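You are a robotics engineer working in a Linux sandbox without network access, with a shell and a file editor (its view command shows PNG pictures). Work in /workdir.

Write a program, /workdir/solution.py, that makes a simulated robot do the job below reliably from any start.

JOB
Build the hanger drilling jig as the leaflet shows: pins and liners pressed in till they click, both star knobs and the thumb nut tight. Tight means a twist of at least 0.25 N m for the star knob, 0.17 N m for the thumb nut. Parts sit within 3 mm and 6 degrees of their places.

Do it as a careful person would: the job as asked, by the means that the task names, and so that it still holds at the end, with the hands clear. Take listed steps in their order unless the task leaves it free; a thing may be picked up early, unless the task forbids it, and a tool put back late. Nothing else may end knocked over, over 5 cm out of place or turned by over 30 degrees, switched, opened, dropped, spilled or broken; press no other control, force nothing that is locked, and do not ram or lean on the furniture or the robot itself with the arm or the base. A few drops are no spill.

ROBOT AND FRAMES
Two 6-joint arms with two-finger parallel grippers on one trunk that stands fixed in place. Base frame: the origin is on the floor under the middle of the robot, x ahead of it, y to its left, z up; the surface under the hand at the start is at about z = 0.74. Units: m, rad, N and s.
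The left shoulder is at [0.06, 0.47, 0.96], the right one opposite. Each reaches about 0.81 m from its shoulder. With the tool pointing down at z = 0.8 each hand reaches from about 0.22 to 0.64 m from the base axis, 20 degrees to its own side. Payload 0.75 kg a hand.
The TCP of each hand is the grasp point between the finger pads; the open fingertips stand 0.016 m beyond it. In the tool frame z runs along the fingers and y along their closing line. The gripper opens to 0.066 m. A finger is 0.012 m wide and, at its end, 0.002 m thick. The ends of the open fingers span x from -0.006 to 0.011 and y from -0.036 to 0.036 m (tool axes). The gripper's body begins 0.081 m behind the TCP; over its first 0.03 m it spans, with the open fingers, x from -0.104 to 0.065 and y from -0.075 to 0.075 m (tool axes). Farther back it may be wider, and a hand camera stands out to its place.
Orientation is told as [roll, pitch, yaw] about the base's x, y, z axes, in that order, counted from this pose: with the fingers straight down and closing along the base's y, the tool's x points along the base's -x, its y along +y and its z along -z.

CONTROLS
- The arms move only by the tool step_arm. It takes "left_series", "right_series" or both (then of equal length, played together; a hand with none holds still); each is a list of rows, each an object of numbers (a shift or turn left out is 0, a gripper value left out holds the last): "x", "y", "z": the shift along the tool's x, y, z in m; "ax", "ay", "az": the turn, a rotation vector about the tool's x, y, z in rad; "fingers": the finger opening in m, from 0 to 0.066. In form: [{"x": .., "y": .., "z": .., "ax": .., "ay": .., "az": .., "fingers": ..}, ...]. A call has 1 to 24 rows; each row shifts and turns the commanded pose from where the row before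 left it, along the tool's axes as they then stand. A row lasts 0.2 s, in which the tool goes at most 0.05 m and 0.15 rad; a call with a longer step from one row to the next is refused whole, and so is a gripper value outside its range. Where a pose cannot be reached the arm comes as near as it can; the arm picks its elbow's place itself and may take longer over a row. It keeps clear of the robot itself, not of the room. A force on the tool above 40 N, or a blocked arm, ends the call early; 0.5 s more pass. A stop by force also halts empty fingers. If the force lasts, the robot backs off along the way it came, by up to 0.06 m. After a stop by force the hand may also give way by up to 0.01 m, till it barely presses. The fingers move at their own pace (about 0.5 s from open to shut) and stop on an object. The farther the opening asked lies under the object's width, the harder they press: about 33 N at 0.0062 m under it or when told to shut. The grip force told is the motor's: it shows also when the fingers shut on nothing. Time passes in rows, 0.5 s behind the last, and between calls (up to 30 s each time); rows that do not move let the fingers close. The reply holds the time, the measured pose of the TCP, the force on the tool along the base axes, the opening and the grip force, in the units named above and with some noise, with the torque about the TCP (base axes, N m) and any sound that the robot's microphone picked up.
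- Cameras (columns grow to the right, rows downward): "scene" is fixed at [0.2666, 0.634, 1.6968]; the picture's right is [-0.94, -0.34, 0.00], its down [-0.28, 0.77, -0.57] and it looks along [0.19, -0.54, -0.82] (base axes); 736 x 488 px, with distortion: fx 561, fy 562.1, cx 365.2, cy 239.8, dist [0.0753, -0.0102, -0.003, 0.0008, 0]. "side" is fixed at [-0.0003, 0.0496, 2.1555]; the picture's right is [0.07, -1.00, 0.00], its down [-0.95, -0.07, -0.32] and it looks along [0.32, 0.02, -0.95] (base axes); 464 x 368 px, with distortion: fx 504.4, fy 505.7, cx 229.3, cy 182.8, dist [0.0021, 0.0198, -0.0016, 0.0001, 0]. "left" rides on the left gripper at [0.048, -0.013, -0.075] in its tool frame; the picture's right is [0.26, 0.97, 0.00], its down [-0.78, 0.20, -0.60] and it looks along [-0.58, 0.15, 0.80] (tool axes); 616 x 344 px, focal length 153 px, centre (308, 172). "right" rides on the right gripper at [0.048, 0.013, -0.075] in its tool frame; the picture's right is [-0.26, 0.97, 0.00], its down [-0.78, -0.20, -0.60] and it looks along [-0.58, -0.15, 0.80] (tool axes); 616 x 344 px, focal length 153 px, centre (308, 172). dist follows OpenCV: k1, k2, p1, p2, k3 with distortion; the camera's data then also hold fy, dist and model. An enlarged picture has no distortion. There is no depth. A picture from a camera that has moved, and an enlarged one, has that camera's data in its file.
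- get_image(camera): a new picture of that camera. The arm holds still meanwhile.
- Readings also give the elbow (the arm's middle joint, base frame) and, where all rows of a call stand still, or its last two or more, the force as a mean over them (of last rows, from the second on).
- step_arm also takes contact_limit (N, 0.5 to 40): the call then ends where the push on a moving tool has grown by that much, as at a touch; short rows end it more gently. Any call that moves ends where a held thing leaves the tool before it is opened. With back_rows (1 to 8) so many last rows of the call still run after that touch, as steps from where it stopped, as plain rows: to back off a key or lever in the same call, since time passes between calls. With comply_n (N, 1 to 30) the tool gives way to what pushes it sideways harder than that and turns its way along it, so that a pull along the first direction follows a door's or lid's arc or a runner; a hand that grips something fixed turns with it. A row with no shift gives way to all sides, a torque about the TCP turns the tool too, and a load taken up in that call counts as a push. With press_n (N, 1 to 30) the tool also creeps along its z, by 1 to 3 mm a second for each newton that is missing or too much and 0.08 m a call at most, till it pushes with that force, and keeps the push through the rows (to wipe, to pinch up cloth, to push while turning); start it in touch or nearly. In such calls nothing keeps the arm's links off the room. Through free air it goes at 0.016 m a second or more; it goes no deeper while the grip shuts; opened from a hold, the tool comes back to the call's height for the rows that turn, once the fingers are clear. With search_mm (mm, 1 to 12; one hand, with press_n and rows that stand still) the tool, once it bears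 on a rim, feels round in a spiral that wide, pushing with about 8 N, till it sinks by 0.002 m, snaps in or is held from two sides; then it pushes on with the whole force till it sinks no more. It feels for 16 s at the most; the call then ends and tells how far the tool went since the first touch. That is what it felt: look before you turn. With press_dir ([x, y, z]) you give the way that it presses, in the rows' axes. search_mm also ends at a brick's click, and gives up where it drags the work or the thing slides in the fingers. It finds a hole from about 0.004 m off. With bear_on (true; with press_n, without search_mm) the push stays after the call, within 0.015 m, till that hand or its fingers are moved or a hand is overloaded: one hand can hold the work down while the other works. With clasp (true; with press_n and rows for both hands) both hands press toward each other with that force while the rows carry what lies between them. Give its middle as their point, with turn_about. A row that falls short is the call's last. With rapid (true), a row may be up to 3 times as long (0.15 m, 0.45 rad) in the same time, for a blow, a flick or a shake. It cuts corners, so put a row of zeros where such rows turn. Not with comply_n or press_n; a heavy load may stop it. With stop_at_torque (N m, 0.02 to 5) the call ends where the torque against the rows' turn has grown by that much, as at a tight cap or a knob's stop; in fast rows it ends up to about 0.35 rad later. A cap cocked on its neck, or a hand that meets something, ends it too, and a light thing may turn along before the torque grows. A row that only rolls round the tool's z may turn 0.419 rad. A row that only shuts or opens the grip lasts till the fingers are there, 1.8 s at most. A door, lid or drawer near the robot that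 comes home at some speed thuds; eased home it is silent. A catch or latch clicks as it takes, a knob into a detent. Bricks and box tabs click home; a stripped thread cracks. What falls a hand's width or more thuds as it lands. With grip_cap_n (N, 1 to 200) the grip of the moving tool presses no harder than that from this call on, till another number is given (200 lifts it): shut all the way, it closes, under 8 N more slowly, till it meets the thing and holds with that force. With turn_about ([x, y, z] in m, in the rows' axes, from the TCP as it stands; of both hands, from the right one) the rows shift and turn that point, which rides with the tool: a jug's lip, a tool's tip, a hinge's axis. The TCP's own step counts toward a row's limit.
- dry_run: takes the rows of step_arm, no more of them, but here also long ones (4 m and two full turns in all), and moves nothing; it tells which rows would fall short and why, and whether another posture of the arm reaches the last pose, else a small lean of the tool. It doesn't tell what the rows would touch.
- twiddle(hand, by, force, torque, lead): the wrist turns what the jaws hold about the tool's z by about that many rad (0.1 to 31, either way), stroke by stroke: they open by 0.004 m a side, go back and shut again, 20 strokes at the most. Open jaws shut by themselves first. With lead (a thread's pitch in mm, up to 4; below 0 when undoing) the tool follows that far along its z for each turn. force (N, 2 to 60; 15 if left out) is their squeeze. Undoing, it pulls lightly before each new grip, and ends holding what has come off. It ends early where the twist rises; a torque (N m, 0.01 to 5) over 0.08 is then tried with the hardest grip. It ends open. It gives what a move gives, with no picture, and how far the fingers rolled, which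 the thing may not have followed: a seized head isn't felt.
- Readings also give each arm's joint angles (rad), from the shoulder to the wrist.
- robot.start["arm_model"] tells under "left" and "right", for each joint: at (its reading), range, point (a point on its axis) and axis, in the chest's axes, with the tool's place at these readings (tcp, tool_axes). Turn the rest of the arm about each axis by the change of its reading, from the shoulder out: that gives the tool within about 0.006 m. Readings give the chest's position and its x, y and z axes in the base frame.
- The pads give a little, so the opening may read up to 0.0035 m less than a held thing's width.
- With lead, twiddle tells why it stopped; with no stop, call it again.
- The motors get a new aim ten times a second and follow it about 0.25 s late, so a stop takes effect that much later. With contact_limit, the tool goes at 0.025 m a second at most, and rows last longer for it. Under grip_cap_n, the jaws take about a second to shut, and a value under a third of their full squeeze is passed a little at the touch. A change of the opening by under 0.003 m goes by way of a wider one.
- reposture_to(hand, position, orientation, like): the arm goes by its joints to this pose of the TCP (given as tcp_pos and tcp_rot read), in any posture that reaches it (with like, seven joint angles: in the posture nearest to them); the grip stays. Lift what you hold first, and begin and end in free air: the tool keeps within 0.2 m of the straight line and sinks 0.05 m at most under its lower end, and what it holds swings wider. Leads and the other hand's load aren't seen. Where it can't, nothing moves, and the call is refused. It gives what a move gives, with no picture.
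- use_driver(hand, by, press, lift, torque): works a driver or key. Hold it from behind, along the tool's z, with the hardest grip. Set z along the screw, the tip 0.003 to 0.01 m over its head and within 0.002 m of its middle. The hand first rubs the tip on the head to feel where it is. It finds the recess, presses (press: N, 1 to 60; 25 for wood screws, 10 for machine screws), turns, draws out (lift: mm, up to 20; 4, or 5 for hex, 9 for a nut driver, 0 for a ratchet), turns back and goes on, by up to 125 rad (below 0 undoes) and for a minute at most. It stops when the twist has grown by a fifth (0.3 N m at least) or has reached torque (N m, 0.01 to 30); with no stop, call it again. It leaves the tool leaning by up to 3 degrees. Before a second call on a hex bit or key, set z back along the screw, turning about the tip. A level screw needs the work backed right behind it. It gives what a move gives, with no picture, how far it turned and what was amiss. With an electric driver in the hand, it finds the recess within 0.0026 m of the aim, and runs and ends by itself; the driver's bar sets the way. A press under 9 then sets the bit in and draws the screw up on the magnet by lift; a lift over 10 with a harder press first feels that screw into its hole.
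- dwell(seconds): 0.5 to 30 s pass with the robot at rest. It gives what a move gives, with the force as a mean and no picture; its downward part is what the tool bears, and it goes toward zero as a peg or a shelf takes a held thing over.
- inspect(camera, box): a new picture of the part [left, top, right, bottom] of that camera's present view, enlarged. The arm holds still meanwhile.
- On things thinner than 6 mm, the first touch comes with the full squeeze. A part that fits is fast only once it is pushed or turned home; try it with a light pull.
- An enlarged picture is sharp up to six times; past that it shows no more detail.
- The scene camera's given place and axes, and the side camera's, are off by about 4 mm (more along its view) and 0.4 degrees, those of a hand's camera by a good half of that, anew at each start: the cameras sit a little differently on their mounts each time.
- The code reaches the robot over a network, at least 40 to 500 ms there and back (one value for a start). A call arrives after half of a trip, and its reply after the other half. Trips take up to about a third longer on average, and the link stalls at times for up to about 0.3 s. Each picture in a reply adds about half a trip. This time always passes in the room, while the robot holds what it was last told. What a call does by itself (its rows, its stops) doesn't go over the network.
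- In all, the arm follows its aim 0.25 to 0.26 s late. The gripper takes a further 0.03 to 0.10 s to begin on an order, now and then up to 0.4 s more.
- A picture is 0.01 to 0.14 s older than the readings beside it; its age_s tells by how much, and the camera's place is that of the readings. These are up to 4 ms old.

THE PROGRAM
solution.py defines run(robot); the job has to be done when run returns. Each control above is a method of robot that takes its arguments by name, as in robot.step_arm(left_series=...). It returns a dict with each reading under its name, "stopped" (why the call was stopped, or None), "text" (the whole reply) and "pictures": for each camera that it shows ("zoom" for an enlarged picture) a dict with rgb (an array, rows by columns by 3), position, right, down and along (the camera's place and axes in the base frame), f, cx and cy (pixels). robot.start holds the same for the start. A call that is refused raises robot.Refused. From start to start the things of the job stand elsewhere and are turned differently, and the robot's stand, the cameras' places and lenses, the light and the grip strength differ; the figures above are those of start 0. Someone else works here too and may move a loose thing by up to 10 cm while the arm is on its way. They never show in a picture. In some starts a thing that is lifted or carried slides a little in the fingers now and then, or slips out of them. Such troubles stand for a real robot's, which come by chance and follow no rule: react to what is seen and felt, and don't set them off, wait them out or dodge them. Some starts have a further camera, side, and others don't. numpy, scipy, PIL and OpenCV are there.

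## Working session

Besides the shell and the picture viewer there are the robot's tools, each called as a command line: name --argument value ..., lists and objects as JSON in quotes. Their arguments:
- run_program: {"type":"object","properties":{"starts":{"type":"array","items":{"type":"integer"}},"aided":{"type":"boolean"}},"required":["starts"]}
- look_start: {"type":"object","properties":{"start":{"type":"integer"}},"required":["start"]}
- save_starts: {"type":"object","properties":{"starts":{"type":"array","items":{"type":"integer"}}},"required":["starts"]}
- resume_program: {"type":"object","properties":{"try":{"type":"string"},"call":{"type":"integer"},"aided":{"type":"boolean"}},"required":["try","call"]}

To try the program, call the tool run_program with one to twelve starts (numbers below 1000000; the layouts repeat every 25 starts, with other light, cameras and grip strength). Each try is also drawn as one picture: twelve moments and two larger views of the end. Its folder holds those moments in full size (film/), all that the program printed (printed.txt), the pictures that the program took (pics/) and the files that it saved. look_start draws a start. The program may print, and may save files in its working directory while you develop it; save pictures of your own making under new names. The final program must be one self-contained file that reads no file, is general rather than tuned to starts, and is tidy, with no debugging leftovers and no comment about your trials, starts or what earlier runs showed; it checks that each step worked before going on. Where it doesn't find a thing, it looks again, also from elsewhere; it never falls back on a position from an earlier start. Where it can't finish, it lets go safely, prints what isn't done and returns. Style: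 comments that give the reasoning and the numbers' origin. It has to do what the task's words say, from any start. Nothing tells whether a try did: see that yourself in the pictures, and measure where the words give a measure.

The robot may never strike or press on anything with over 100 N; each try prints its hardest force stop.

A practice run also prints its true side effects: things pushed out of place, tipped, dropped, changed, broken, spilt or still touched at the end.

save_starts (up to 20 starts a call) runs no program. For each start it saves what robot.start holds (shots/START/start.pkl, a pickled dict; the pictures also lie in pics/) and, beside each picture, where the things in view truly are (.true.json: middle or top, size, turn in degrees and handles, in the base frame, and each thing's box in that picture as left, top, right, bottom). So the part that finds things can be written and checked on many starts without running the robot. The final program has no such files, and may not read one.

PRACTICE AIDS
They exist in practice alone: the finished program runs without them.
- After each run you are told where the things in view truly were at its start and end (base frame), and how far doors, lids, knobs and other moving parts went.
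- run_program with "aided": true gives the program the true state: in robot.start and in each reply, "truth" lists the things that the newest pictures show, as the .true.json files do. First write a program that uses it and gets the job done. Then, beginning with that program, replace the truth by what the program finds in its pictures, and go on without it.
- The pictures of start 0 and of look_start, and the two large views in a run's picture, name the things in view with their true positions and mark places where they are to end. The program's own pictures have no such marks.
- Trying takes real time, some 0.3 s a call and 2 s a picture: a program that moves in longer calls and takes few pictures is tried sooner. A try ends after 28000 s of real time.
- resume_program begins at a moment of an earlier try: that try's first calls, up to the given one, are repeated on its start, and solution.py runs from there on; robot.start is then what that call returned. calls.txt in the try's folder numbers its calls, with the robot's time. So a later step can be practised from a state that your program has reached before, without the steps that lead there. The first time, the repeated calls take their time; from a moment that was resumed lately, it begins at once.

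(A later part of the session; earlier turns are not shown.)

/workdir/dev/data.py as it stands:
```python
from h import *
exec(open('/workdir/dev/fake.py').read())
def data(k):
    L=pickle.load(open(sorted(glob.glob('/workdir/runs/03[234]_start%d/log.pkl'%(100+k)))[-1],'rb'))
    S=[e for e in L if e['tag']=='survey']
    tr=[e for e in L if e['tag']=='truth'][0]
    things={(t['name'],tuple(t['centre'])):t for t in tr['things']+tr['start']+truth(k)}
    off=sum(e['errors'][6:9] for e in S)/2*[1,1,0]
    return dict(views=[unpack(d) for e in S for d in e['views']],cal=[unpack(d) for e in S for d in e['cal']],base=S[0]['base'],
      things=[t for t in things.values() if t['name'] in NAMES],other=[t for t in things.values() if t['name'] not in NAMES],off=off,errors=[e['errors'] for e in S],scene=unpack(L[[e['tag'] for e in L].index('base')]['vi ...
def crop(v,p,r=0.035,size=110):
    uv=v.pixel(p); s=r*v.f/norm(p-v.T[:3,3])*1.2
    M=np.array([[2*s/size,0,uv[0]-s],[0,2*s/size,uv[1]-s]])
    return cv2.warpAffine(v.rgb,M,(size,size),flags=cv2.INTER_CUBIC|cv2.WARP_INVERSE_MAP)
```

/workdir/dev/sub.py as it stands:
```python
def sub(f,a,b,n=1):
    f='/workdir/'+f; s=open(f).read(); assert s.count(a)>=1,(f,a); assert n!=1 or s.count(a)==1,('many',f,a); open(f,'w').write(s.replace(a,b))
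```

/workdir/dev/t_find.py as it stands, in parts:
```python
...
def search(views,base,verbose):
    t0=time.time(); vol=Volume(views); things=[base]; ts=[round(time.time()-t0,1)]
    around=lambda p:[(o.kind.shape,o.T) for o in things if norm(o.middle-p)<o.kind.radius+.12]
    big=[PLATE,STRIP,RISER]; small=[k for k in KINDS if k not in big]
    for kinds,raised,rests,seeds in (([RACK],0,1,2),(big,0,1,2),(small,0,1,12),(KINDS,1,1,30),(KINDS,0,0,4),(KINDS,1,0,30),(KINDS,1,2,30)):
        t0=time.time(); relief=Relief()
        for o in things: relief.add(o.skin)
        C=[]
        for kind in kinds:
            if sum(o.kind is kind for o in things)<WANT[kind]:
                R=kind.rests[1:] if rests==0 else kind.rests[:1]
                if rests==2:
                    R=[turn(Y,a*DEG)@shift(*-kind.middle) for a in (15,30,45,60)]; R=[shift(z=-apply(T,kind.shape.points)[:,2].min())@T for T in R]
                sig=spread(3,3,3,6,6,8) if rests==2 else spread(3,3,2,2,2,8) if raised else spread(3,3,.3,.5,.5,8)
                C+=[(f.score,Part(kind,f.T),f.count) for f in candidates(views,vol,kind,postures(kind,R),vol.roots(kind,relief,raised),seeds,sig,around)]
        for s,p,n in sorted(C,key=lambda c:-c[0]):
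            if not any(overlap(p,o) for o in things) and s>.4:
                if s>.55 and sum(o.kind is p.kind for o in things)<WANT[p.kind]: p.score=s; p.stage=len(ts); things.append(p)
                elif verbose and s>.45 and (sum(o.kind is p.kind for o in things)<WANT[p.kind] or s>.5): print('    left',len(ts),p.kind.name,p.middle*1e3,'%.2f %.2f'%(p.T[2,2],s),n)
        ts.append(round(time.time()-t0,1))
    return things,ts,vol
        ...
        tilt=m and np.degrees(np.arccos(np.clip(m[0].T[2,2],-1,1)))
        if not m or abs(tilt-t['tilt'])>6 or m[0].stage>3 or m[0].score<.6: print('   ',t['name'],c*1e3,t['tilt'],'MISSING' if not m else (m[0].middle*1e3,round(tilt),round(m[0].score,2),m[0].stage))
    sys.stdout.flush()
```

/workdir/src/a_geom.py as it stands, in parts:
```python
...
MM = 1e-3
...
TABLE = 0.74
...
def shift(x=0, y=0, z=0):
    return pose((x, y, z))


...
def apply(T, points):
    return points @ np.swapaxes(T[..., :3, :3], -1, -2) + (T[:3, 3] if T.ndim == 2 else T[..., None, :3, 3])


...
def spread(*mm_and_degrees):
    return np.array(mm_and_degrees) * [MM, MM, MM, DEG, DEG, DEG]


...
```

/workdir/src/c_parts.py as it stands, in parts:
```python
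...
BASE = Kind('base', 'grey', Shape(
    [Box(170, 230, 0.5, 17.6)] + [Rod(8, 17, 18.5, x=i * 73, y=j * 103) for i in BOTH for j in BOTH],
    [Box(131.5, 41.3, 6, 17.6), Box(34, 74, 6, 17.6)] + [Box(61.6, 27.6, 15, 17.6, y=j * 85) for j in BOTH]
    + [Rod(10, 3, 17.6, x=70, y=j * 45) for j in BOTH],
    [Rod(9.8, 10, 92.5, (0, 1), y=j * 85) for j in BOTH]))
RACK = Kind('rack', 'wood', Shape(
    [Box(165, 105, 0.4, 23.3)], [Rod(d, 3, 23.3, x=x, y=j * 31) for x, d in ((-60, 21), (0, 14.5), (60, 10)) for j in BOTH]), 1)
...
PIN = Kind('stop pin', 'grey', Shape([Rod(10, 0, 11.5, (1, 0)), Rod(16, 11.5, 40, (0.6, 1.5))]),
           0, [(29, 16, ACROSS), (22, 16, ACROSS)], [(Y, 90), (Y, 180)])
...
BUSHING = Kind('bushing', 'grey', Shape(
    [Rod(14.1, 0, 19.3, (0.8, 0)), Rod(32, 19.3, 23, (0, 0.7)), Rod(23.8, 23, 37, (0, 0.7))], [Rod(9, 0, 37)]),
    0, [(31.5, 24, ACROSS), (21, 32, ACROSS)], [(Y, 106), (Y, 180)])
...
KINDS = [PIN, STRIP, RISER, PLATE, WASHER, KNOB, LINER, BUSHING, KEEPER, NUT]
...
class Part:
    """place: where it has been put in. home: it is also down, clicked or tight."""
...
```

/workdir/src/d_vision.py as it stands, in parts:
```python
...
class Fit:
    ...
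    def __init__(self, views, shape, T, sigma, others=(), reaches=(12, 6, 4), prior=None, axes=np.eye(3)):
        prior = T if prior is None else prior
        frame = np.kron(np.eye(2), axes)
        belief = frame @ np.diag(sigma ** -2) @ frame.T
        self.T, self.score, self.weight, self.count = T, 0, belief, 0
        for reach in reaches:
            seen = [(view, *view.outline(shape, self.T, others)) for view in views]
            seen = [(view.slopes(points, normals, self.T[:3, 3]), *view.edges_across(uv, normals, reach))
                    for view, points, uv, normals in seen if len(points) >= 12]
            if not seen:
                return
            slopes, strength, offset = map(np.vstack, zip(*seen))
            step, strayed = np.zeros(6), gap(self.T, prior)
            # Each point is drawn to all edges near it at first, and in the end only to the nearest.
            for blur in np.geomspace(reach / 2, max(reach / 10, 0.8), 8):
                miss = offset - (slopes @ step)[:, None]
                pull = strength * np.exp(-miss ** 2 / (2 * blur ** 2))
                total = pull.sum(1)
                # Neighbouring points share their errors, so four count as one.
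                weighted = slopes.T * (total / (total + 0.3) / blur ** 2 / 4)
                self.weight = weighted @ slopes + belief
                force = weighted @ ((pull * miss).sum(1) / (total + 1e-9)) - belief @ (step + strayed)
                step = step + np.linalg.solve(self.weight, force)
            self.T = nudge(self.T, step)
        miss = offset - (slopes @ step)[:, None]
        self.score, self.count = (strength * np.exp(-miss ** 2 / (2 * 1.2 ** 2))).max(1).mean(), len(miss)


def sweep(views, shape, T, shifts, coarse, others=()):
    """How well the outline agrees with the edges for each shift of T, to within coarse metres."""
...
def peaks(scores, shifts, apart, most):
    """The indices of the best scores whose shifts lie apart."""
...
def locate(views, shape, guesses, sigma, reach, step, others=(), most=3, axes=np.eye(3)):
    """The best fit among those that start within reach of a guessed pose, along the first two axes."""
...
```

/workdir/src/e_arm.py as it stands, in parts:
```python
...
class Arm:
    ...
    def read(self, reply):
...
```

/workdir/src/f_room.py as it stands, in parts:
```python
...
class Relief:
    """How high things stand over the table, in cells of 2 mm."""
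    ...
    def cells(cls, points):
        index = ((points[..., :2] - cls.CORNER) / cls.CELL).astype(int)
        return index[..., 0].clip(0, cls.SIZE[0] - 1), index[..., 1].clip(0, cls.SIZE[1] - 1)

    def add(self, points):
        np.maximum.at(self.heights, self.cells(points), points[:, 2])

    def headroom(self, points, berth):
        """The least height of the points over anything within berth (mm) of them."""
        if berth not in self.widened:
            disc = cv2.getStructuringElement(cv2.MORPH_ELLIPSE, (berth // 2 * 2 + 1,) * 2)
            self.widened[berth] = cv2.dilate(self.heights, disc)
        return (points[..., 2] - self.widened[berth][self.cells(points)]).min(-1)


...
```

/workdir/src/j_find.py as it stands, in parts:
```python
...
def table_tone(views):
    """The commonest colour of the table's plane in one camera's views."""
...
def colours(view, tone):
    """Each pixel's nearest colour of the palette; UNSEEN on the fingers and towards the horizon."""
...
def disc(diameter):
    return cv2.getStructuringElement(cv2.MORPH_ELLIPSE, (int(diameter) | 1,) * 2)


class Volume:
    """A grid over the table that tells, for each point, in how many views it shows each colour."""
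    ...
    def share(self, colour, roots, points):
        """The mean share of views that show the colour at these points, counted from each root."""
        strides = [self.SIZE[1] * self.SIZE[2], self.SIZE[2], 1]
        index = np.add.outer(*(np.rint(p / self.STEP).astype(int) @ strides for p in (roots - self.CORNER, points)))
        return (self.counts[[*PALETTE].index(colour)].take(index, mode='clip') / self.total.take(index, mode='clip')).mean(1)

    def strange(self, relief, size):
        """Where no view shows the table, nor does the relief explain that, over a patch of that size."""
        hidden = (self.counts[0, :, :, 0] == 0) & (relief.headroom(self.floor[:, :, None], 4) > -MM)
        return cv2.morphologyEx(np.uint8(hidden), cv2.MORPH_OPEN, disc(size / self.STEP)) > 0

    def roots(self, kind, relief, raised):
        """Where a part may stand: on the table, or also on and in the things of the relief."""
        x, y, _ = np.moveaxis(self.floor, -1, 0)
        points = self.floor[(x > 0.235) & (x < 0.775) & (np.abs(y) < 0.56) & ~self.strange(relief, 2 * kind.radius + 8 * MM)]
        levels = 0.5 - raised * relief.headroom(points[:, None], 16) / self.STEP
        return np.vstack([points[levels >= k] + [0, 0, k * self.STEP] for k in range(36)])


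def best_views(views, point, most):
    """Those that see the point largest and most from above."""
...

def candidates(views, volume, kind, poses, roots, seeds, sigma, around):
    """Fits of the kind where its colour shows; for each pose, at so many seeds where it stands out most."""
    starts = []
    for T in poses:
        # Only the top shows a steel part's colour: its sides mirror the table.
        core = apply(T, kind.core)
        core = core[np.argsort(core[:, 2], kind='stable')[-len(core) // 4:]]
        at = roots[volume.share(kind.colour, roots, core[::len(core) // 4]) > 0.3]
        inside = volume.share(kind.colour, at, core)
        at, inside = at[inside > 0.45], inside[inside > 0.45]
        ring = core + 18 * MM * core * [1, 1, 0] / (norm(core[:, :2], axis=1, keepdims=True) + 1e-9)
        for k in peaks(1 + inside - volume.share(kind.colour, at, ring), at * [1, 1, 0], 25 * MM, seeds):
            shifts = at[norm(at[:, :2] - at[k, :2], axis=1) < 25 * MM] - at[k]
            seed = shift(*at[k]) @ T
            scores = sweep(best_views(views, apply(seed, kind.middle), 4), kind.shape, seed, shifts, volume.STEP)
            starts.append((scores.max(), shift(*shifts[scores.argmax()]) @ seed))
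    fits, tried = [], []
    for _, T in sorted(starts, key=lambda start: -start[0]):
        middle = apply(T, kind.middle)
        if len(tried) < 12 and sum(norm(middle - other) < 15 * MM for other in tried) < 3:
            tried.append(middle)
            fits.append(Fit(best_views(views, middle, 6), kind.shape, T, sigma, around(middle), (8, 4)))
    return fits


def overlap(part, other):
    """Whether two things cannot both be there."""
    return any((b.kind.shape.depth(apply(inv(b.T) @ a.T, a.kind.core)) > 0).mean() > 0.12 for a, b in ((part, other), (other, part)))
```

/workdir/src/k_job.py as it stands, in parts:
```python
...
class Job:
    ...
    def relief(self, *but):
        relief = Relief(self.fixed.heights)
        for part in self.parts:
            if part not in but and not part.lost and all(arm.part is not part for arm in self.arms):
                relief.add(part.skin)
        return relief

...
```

```bash
cd /workdir/dev; cat > t_pock.py <<'E'
from t_find import *
for k,kind,c in ((3,BUSHING,(584.3,26.9,764)),(6,PIN,(562.4,-25.4,766)),(8,PIN,(495.6,11,766)),(8,PIN,(425.6,32,760)),(13,PIN,(490,-33,766))):
    d=data(k)
    for a in (0,1):
        tone=table_tone(d['views'][10*a:10*a+10])
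        for v in d['views'][10*a:10*a+10]+d['cal'][8*a:8*a+8]: v.colours=colours(v,tone)
    V=d['views']+d['cal']; c=np.array(c)/1e3; T=shift(*c-kind.middle); oth=[(BASE.shape,d['base'])]
    f=locate(best_views(V,c,6),kind.shape,[T],spread(3,3,2,1,1,5),.009,.002,oth)
    vol=Volume(V); r=Relief(); r.add(Part(BASE,d['base']).skin); roots=vol.roots(kind,r,1)
    near=roots[norm(roots-f.T[:3,3],axis=1)<.004]
    core=kind.core[np.argsort(kind.core[:,2])[-30:]]
    print(k,f.T[:3,3]*1e3,round(f.score,2),len(near),len(near) and vol.share('grey',near,core).max(),len(near) and sweep(best_views(V,c,4),kind.shape,f.T,near-f.T[:3,3],.003).max(),[V.index(v) for v in best_views(V,c,6)])
    on=roots[r.headroom(roots[:,None]*[1,1,0]+[0,0,TABLE],4)<-.001]
    s=sweep(best_views(V,c,4),kind.shape,f.T,on-f.T[:3,3],.003); pk=peaks(s,on,.012,8)
    print('   ',len(on),[(tuple((on[i]*1e3).round().astype(int).tolist()),round(float(s[i]),2)) for i in pk])
E
python3 t_pock.py
```

```text
3 [587.7   31.69 745.89] 0.78 9 1.0 0.7237333520058474 [33, 20, 32, 28, 24, 23]
    40861 [((587, 33, 746), 0.72), ((581, 27, 755), 0.48), ((596, 39, 740), 0.39), ((596, 27, 740), 0.37), ((578, 27, 740), 0.35), ((578, 39, 740), 0.33), ((593, 30, 758), 0.32), ((659, -24, 758), 0.32)]
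6 [563.24 -23.28 745.92] 0.67 11 1.0 0.5293708310979287 [31, 20, 23, 24, 33, 32]
    40656 [((563, -24, 749), 0.53), ((452, -27, 740), 0.37), ((452, -42, 743), 0.36), ((569, -18, 740), 0.36), ((449, -21, 755), 0.35), ((554, -21, 758), 0.35), ((452, -6, 743), 0.35), ((449, -36, 758), 0.34)]
8 [502.04  14.24 745.71] 0.69 10 1.0 0.7103323592919781 [20, 28, 24, 33, 23, 32]
    40784 [((503, 15, 746), 0.71), ((452, 30, 740), 0.48), ((497, 15, 758), 0.48), ((452, 9, 740), 0.47), ((449, 24, 752), 0.46), ((449, 12, 752), 0.45), ((452, 42, 740), 0.44), ((449, 36, 752), 0.42)]
8 [432.06  35.13 739.36] 0.58 5 0.9359649122807017 0.6775497276326177 [28, 22, 34, 33, 24, 23]
    40784 [((503, 15, 746), 0.69), ((494, 15, 758), 0.51), ((449, 33, 740), 0.43), ((449, 18, 758), 0.42), ((452, 12, 746), 0.41), ((452, 33, 752), 0.41), ((536, 111, 776), 0.4), ((572, 126, 755), 0.39)]
13 [491.52 -34.74 745.39] 0.68 10 1.0 0.6578119692595109 [28, 20, 24, 23, 32, 33]
    40891 [((491, -33, 746), 0.66), ((449, -33, 740), 0.49), ((446, -15, 740), 0.48), ((446, -24, 749), 0.48), ((446, -45, 740), 0.47), ((446, -39, 752), 0.46), ((614, -6, 743), 0.44), ((446, -12, 752), 0.44)]
```

```bash
cd /workdir; python3 - <<'E'
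import sys; sys.path.insert(0,'dev')
from sub import sub
sub('src/j_find.py','''        points = self.floor[(x > 0.235) & (x < 0.775) & (np.abs(y) < 0.56) & ~self.strange(relief, 2 * kind.radius + 8 * MM)]
        levels = 0.5 - raised * relief.headroom(points[:, None], 16) / self.STEP
        return np.vstack([points[levels >= k] + [0, 0, k * self.STEP] for k in range(36)])''','''        points = self.floor[(x > 0.235) & (x < 0.775) & (np.abs(y) < 0.56) & ~self.strange(relief, 2 * kind.radius + 8 * MM)]
        if not raised:
            return points[relief.headroom(points[:, None], 2) > -MM]
        low, high = ((extreme(relief.heights, disc(9))[relief.cells(points)] - TABLE) / self.STEP for extreme in (cv2.erode, cv2.dilate))
        return np.vstack([points[(low < k + 0.6) & (high > k - 0.6)] + [0, 0, k * self.STEP] for k in range(36)])''')
sub('src/j_find.py','''def candidates(views, volume, kind, poses, roots, seeds, sigma, around):
    """Fits of the kind where its colour shows; for each pose, at so many seeds where it stands out most."""''','''def candidates(views, volume, kind, poses, roots, contrast, sigma, around):
    """Fits of the kind wherever its colour shows, and does so by that much more than all round it."""''')
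sub('src/j_find.py','''        for k in peaks(1 + inside - volume.share(kind.colour, at, ring), at * [1, 1, 0], 25 * MM, seeds):
            shifts = at[norm(at[:, :2] - at[k, :2], axis=1) < 25 * MM] - at[k]
            seed = shift(*at[k]) @ T
            scores = sweep(best_views(views, apply(seed, kind.middle), 4), kind.shape, seed, shifts, volume.STEP)
            starts.append((scores.max(), shift(*shifts[scores.argmax()]) @ seed))
''','''        at = at[inside - volume.share(kind.colour, at, ring) > contrast]
        while len(at):
            # The outline changes little within a few centimetres.
            near = norm(at - at[0] - [15 * MM, 0, 0], axis=1) < 40 * MM
            middle, shifts, at = at[near].mean(0), at[near] - at[near].mean(0), at[~near]
            scores = sweep(best_views(views, middle + core.mean(0), 4), kind.shape, shift(*middle) @ T, shifts, volume.STEP)
            starts += [(scores[k], shift(*middle + shifts[k]) @ T) for k in peaks(scores, shifts, 15 * MM, 2)]
''')
sub('src/d_vision.py',"        self.score, self.count = (strength","        self.chance = np.mean([(strength * np.exp(-(miss - d) ** 2 / (2 * 1.2 ** 2))).max(1).mean() for d in (-3.5, 3.5)])  #DBG\n        self.score, self.count = (strength")
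s=open('dev/t_find.py').read()
s=s.replace("([RACK],0,1,2),(big,0,1,2),(small,0,1,12),(KINDS,1,1,30),(KINDS,0,0,4),(KINDS,1,0,30),(KINDS,1,2,30))","([RACK],0,1,.3),(big,0,1,.3),(small,0,1,.25),(KINDS,0,0,.25),(KINDS,1,1,-1),(KINDS,1,0,-1),(KINDS,1,2,-1))")
s=s.replace("Part(kind,f.T),f.count)","Part(kind,f.T),getattr(f,'chance',0))").replace("p.score=s;","p.score=s; p.chance=n;").replace("(p.T[2,2],s),n)","(p.T[2,2],s),'%.2f'%n)")
s=s.replace("round(m[0].score,2),m[0].stage))","'%.2f %.2f'%(m[0].score,m[0].chance),m[0].stage))").replace("m[0].score<.6:","m[0].score<.63:")
s=s.replace("            if not any(overlap","            for o in things[1:]:\n                if o.kind is not p.kind and overlap(p,o) and s>o.score-.1 and o.stage==len(ts): print('    close',o.kind.name,'%.2f %.2f'%(o.score,o.chance),p.kind.name,'%.2f %.2f'%(s,n)); o.stage+=.0001\n            if not any(overlap")
open('dev/t_find.py','w').write(s)
E
cd dev; export OMP_NUM_THREADS=1 OPENBLAS_NUM_THREADS=1; (timeout 570 python3 t_find.py 0 2 4 6 8 10 14 16 18 12 > /tmp/a.txt 2>&1 &  timeout 570 python3 t_find.py 1 3 5 7 9 11 13 15 17 19 > /tmp/b.txt 2>&1; wait); cat /tmp/a.txt /tmp/b.txt | sed 's/array//'
```

```text
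    close liner 0.77 0.19 thumb nut 0.67 0.24
    left 3 stop pin [768.1  384.95 759.88] 1.00 0.56 0.24
    left 3 stop pin [763.59 337.74 759.69] 1.00 0.55 0.24
0 16 [1.7, 4.8, 6.6, 6.1, 12.7, 0.0, 0.0, 0.0] min score 0.58
    drill bushing [ 682.46 -143.48  756.  ] 105 (([ 685.99, -143.58,  755.87]), 106, '0.69 0.28', 4)
    stop pin [ 489.46 -197.48  760.  ] 0 (([ 493.02, -198.09,  760.07]), 0, '0.58 0.20', 3)
    brass liner [ 610.46 -182.48  750.  ] 0 (([ 614.5 , -182.62,  749.43]), 1, '0.77 0.19', 3.0001)
2 16 [1.7, 4.5, 7.7, 6.9, 0.0, 0.0, 0.0, 0.0] min score 0.67
    left 2 backing strip [ 502.84 -464.39  744.99] 1.00 0.55 0.29
    left 2 backing strip [ 502.76 -464.35  745.36] 1.00 0.51 0.23
    close liner 0.74 0.16 thumb nut 0.65 0.21
    left 4 stop pin [ 368.08 -553.24  748.06] 0.00 0.57 0.29
    left 4 stop pin [ 367.87 -540.52  748.28] 0.00 0.50 0.33
4 16 [1.8, 3.7, 6.2, 6.6, 6.0, 0.0, 0.0, 0.0] min score 0.67
    stop pin [502.06 -88.73 748.  ] 90 (([500.2 , -85.86, 747.77]), 90, '0.72 0.28', 4)
    brass liner [628.06  88.27 750.  ] 0 (([625.13,  90.98, 749.42]), 0, '0.74 0.16', 3.0001)
    left 3 stop pin [686.43 222.9  759.98] 1.00 0.45 0.32
    left 4 stop pin [690.71 222.94 759.52] -1.00 0.47 0.33
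6 16 [1.8, 4.1, 5.3, 4.4, 13.3, 1.6, 0.0, 0.0] min score 0.61
    drill bushing [ 570.4  -171.41  756.  ] 105 (([ 572.73, -168.78,  755.75]), 106, '0.72 0.27', 4)
    stop pin [562.4  -25.41 766.  ] 0 (([563.43, -23.33, 765.91]), 1, '0.67 0.21', 5)
    stop pin [ 391.4  -197.41  748.  ] 90 (([ 393.7 , -196.3 ,  747.16]), 90, '0.61 0.30', 4)
    left 4 stop pin [718.11  83.89 748.15] 0.00 0.46 0.25
    left 4 stop pin [718.28  83.67 747.88] 0.00 0.45 0.24
8 16 [1.7, 4.4, 5.5, 5.9, 5.9, 2.5, 0.0, 0.0] min score 0.58
    stop pin [495.63  11.05 766.  ] 0 (([501.94,  14.24, 765.72]), 0, '0.69 0.24', 5)
    stop pin [425.63  32.05 760.  ] 0 (([431.96,  35.09, 759.65]), 0, '0.58 0.21', 3)
    left 3 washer [ 356.61 -540.6   743.98] 1.00 0.60 0.31
10 16 [1.5, 4.6, 6.7, 5.8, 0.0, 0.0, 0.0, 0.0] min score 0.62
    drill bushing [ 695.11 -296.64  758.  ] 0 (([ 695.51, -294.17,  758.71]), 1, '0.62 0.28', 3)
    close liner 0.77 0.15 thumb nut 0.68 0.21
14 16 [2.0, 5.4, 6.8, 6.6, 0.0, 0.0, 0.0, 0.0] min score 0.65
    brass liner [379.84 -64.52 750.  ] 0 (([380.74, -63.93, 749.79]), 1, '0.77 0.15', 3.0001)
    close liner 0.73 0.19 thumb nut 0.65 0.21
    close liner 0.68 0.22 thumb nut 0.64 0.29
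    left 4 bushing [ 368.96 -557.53  756.45] -0.28 0.47 0.18
16 16 [1.8, 4.9, 7.0, 6.2, 12.4, 3.0, 0.0, 0.0] min score 0.67
    drill bushing [ 479.36 -183.99  763.  ] 0 (([ 473.35, -185.95,  764.28]), 1, '0.68 0.22', 5)
    brass liner [353.36   4.01 750.  ] 0 (([348.16,   2.27, 750.04]), 0, '0.73 0.19', 3.0001)
    brass liner [ 688.36 -168.99  750.  ] 0 (([ 682.05, -171.87,  750.2 ]), 0, '0.68 0.22', 3.0001)
18 16 [2.2, 4.6, 7.3, 6.3, 0.0, 0.0, 0.0, 0.0] min score 0.64
    close liner 0.76 0.18 thumb nut 0.68 0.22
    left 3 washer [ 291.1  -219.94  743.81] 1.00 0.58 0.20
    left 4 stop pin [ 674.91 -181.11  747.73] 0.01 0.48 0.30
    left 4 stop pin [704.11  87.91 748.7 ] 0.01 0.47 0.31
    left 4 stop pin [715.34 169.74 759.68] -1.00 0.46 0.28
    left 4 stop pin [ 676.   -180.59  747.67] -0.00 0.46 0.27
    left 4 stop pin [721.85 198.08 747.47] -0.01 0.46 0.29
    left 4 stop pin [728.87 208.84 747.37] -0.01 0.45 0.22
    left 6 stop pin [729.98 209.02 744.46] -0.05 0.47 0.20
    left 6 stop pin [438.27 -39.22 762.35] -0.00 0.46 0.33
    left 7 stop pin [438.34 -29.94 762.75] 0.72 0.51 0.34
    left 7 stop pin [437.42 -20.94 767.93] 0.90 0.47 0.29
    left 7 stop pin [437.67 -35.61 765.46] 0.89 0.47 0.30
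    left 7 stop pin [437.55 -30.63 766.92] 0.96 0.46 0.29
12 15 [1.4, 3.2, 5.5, 4.5, 5.0, 1.8, 41.2, 118.6] min score 0.69
    stop pin [ 576.39 -157.95  759.  ] 32 MISSING
    brass liner [360.39 -55.95 750.  ] 0 (([359.44, -57.01, 749.5 ]), 0, '0.76 0.18', 3.0001)
    left 2 backing strip [ 489.13 -518.05  745.49] 1.00 0.54 0.21
    left 2 backing strip [ 489.21 -537.43  745.31] 1.00 0.52 0.23
    left 3 washer [ 352.91 -412.23  744.  ] 1.00 0.55 0.32
    left 3 washer [ 353.09 -412.38  743.96] 1.00 0.54 0.33
    left 3 thumb nut [631.82  60.26 749.15] 1.00 0.50 0.28
    left 3 liner [630.07  59.32 749.33] 1.00 0.47 0.29
    left 4 stop pin [ 347.75 -532.24  748.06] 0.00 0.61 0.28
    left 4 stop pin [ 348.39 -532.    748.1 ] 0.00 0.56 0.18
    left 4 stop pin [ 349.47 -547.56  747.98] -0.00 0.53 0.25
    left 4 stop pin [ 347.01 -537.83  748.12] 0.00 0.52 0.30
1 16 [1.3, 4.4, 6.0, 4.2, 10.0, 0.0, 0.0, 0.0] min score 0.55
    stop pin [ 485.37 -188.37  760.  ] 0 (([ 484.16, -191.9 ,  759.07]), 0, '0.55 0.20', 3)
    brass liner [628.37  65.63 752.  ] 90 (([629.43,  60.74, 752.01]), 90, '0.75 0.30', 4)
    stop pin [499.37  18.63 748.  ] 90 (([500.2 ,  14.36, 747.49]), 90, '0.72 0.30', 4)
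    close liner 0.75 0.24 thumb nut 0.69 0.27
    left 3 stop pin [692.52 268.68 759.93] 1.00 0.52 0.23
    left 4 stop pin [688.7  302.62 748.23] -0.00 0.51 0.25
    left 4 stop pin [703.14 311.99 748.86] 0.02 0.48 0.25
    left 4 bushing [692.69 303.8  755.12] -0.28 0.48 0.30
    left 4 stop pin [692.47 301.85 747.91] -0.00 0.45 0.28
    left 4 stop pin [705.08 313.86 747.79] -0.00 0.45 0.24
    left 5 stop pin [ 381.54 -204.31  795.48] 1.00 0.59 0.26
    left 5 stop pin [ 380.82 -203.89  797.95] 1.00 0.53 0.24
3 16 [1.7, 3.9, 8.1, 6.5, 14.2, 6.2, 0.0, 0.0] min score 0.57
    drill bushing [584.3   26.91 764.  ] 0 (([587.7 ,  31.51, 764.4 ]), 1, '0.78 0.21', 5)
    stop pin [439.3   87.91 772.  ] 0 (([441.78,  91.57, 771.77]), 1, '0.72 0.20', 5)
    stop pin [ 457.3  -183.09  760.  ] 0 (([ 461.51, -179.85,  759.58]), 0, '0.57 0.24', 3)
    brass liner [ 671.3  -301.09  750.  ] 0 (([ 675.93, -296.31,  749.77]), 0, '0.75 0.24', 3.0001)
5 16 [1.8, 4.8, 7.0, 5.5, 4.8, 1.7, 0.0, 0.0] min score 0.70
    stop pin [ 515.03 -288.13  772.  ] 0 (([ 519.04, -285.88,  770.98]), 1, '0.70 0.20', 5)
    left 2 backing strip [ 491.85 -503.43  746.07] 1.00 0.54 0.21
    left 3 stop pin [ 349.54 -557.01  760.01] 1.00 0.52 0.33
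    left 3 liner [ 557.35 -269.61  749.75] 1.00 0.47 0.34
7 16 [1.6, 3.0, 5.2, 4.2, 2.2, 0.5, 0.0, 0.0] min score 0.69
    brass liner [325.54 120.64 762.  ] 0 (([324.17, 121.8 , 761.47]), 1, '0.75 0.23', 5)
    brass liner [ 563.54 -272.36  752.  ] 76 (([ 560.86, -271.73,  751.19]), 77, '0.77 0.24', 4)
    close liner 0.71 0.19 thumb nut 0.67 0.22
    close liner 0.72 0.21 thumb nut 0.64 0.25
    left 3 stop pin [701.4  267.91 760.18] 1.00 0.49 0.16
    left 4 stop pin [ 359.4  -534.14  748.05] 0.00 0.52 0.30
    left 4 stop pin [ 359.85 -531.49  747.93] -0.00 0.50 0.33
    left 4 stop pin [ 358.49 -552.09  748.01] -0.00 0.49 0.20
    left 4 stop pin [ 358.48 -555.99  748.06] 0.00 0.49 0.24
    left 4 stop pin [ 355.58 -531.75  747.97] -0.00 0.48 0.29
    left 4 stop pin [698.35 236.9  760.44] -1.00 0.45 0.28
9 16 [1.5, 3.8, 5.7, 5.3, 5.8, 2.3, 0.0, 0.0] min score 0.64
    stop pin [335.62  88.38 772.  ] 0 (([339.87,  87.97, 771.52]), 1, '0.65 0.19', 5)
    brass liner [ 663.62 -185.62  750.  ] 0 (([ 667.12, -187.71,  749.55]), 1, '0.71 0.19', 3.0001)
    brass liner [ 511.62 -271.62  750.  ] 0 (([ 514.37, -273.47,  749.91]), 0, '0.72 0.21', 3.0001)
    close thumb nut 0.59 0.23 liner 0.59 0.23
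    left 3 thumb nut [ 510.63 -238.98  748.81] 1.00 0.56 0.19
    left 3 star knob [382.61 -88.55 753.81] 1.00 0.53 0.23
    left 3 stop pin [578.06 -51.55 759.63] 1.00 0.53 0.22
    left 3 star knob [382.54 -88.55 753.88] 1.00 0.52 0.23
    left 3 star knob [381.94 -88.23 754.03] 1.00 0.50 0.23
    left 4 star knob [ 348.36 -556.25  761.09] 0.01 0.50 0.24
    close stop pin 0.56 0.24 star knob 0.47 0.26
    left 4 star knob [ 344.58 -519.23  761.03] 0.00 0.47 0.24
    left 5 star knob [382.45 -88.78 754.08] 1.00 0.53 0.24
    left 5 star knob [382.45 -88.43 753.75] 1.00 0.53 0.22
    left 5 star knob [381.89 -86.86 755.11] 1.00 0.51 0.22
    left 5 liner [ 511.06 -239.11  747.2 ] 1.00 0.48 0.20
    left 5 liner [ 641.86 -234.88  759.46] 1.00 0.47 0.16
    left 5 star knob [718.35 185.1  752.66] 1.00 0.46 0.27
    left 5 star knob [679.92 -18.35 753.26] 1.00 0.46 0.29
    left 5 star knob [679.62 -18.87 753.49] 1.00 0.46 0.29
    left 7 liner [ 511.22 -238.72  747.25] 0.99 0.48 0.19
    left 7 liner [ 511.43 -238.8   747.15] 0.99 0.47 0.21
11 15 [2.3, 4.9, 6.1, 6.2, 15.3, 9.1, 49.4, 11.5] min score 0.55
    guide plate [533.59 300.31 758.  ] 0 (([535.55, 299.21, 757.8 ]), 0, '0.56 0.18', 2)
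    thick washer [ 365.59 -142.69  744.  ] 0 (([ 365.33, -143.72,  744.18]), 0, '0.61 0.20', 3)
    drill bushing [ 302.59 -131.69  758.  ] 0 (([ 303.33, -131.87,  758.55]), 0, '0.56 0.24', 3)
    keeper bar [331.59  22.31 751.  ] 0 (([331.96,  20.69, 749.72]), 1, '0.57 0.22', 3)
    stop pin [577.59 -49.69 760.  ] 0 MISSING
    star knob [382.59 -87.69 754.  ] 0 MISSING
    brass liner [ 648.59 -232.69  750.  ] 0 MISSING
    stop pin [ 371.59 -206.69  748.  ] 90 (([ 371.61, -207.66,  747.67]), 90, '0.55 0.32', 4)
    thumb nut [ 511.59 -236.69  749.  ] 0 MISSING
    close liner 0.71 0.19 thumb nut 0.67 0.24
    close liner 0.71 0.18 thumb nut 0.64 0.22
    left 4 stop pin [686.79 199.66 759.69] -1.00 0.46 0.30
13 16 [1.8, 4.7, 5.9, 6.0, 6.0, 2.8, 0.0, 0.0] min score 0.63
    stop pin [ 536.76 -185.43  748.  ] 90 (([ 538.66, -186.84,  748.2 ]), 90, '0.63 0.27', 4)
    brass liner [ 379.76 -160.43  750.  ] 0 (([ 381.82, -161.18,  749.86]), 0, '0.71 0.18', 3.0001)
    stop pin [488.76 -33.43 766.  ] 0 (([491.37, -34.73, 765.4 ]), 0, '0.68 0.22', 5)
    brass liner [ 476.76 -368.43  750.  ] 0 (([ 477.71, -370.02,  749.05]), 0, '0.71 0.19', 3.0001)
    close liner 0.69 0.20 thumb nut 0.69 0.24
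15 16 [1.8, 4.8, 7.5, 6.2, 2.4, 0.5, 0.0, 0.0] min score 0.58
    stop pin [ 404.09 -185.26  760.  ] 0 (([ 404.17, -184.73,  759.83]), 0, '0.61 0.19', 3)
    brass liner [335.09  81.74 762.  ] 0 (([335.41,  82.59, 761.45]), 1, '0.73 0.20', 5)
    stop pin [ 615.09 -130.26  760.  ] 0 (([ 615.21, -130.29,  759.7 ]), 0, '0.58 0.19', 3)
    brass liner [ 609.09 -377.26  750.  ] 0 (([ 609.19, -377.61,  749.03]), 0, '0.69 0.20', 3.0001)
    close liner 0.65 0.23 thumb nut 0.58 0.27
17 16 [1.6, 4.3, 7.2, 5.5, 0.0, 0.0, 0.0, 0.0] min score 0.62
    star knob [329.54 -68.44 754.  ] 0 (([329.11, -67.2 , 753.89]), 0, '0.62 0.22', 3)
    brass liner [354.54  32.56 750.  ] 0 (([353.01,  32.93, 749.52]), 0, '0.65 0.23', 3.0001)
    close liner 0.74 0.21 thumb nut 0.67 0.25
    close liner 0.72 0.17 thumb nut 0.65 0.22
19 16 [1.4, 4.0, 5.2, 6.0, 0.0, 0.0, 0.0, 0.0] min score 0.62
    brass liner [ 531.98 -281.76  750.  ] 0 (([ 538.22, -282.46,  749.46]), 0, '0.74 0.21', 3.0001)
    stop pin [412.98 -24.76 760.  ] 0 (([418.63, -25.11, 759.66]), 0, '0.62 0.21', 3)
    brass liner [349.98  14.24 750.  ] 0 (([355.4 ,  13.64, 749.7 ]), 0, '0.72 0.17', 3.0001)
```

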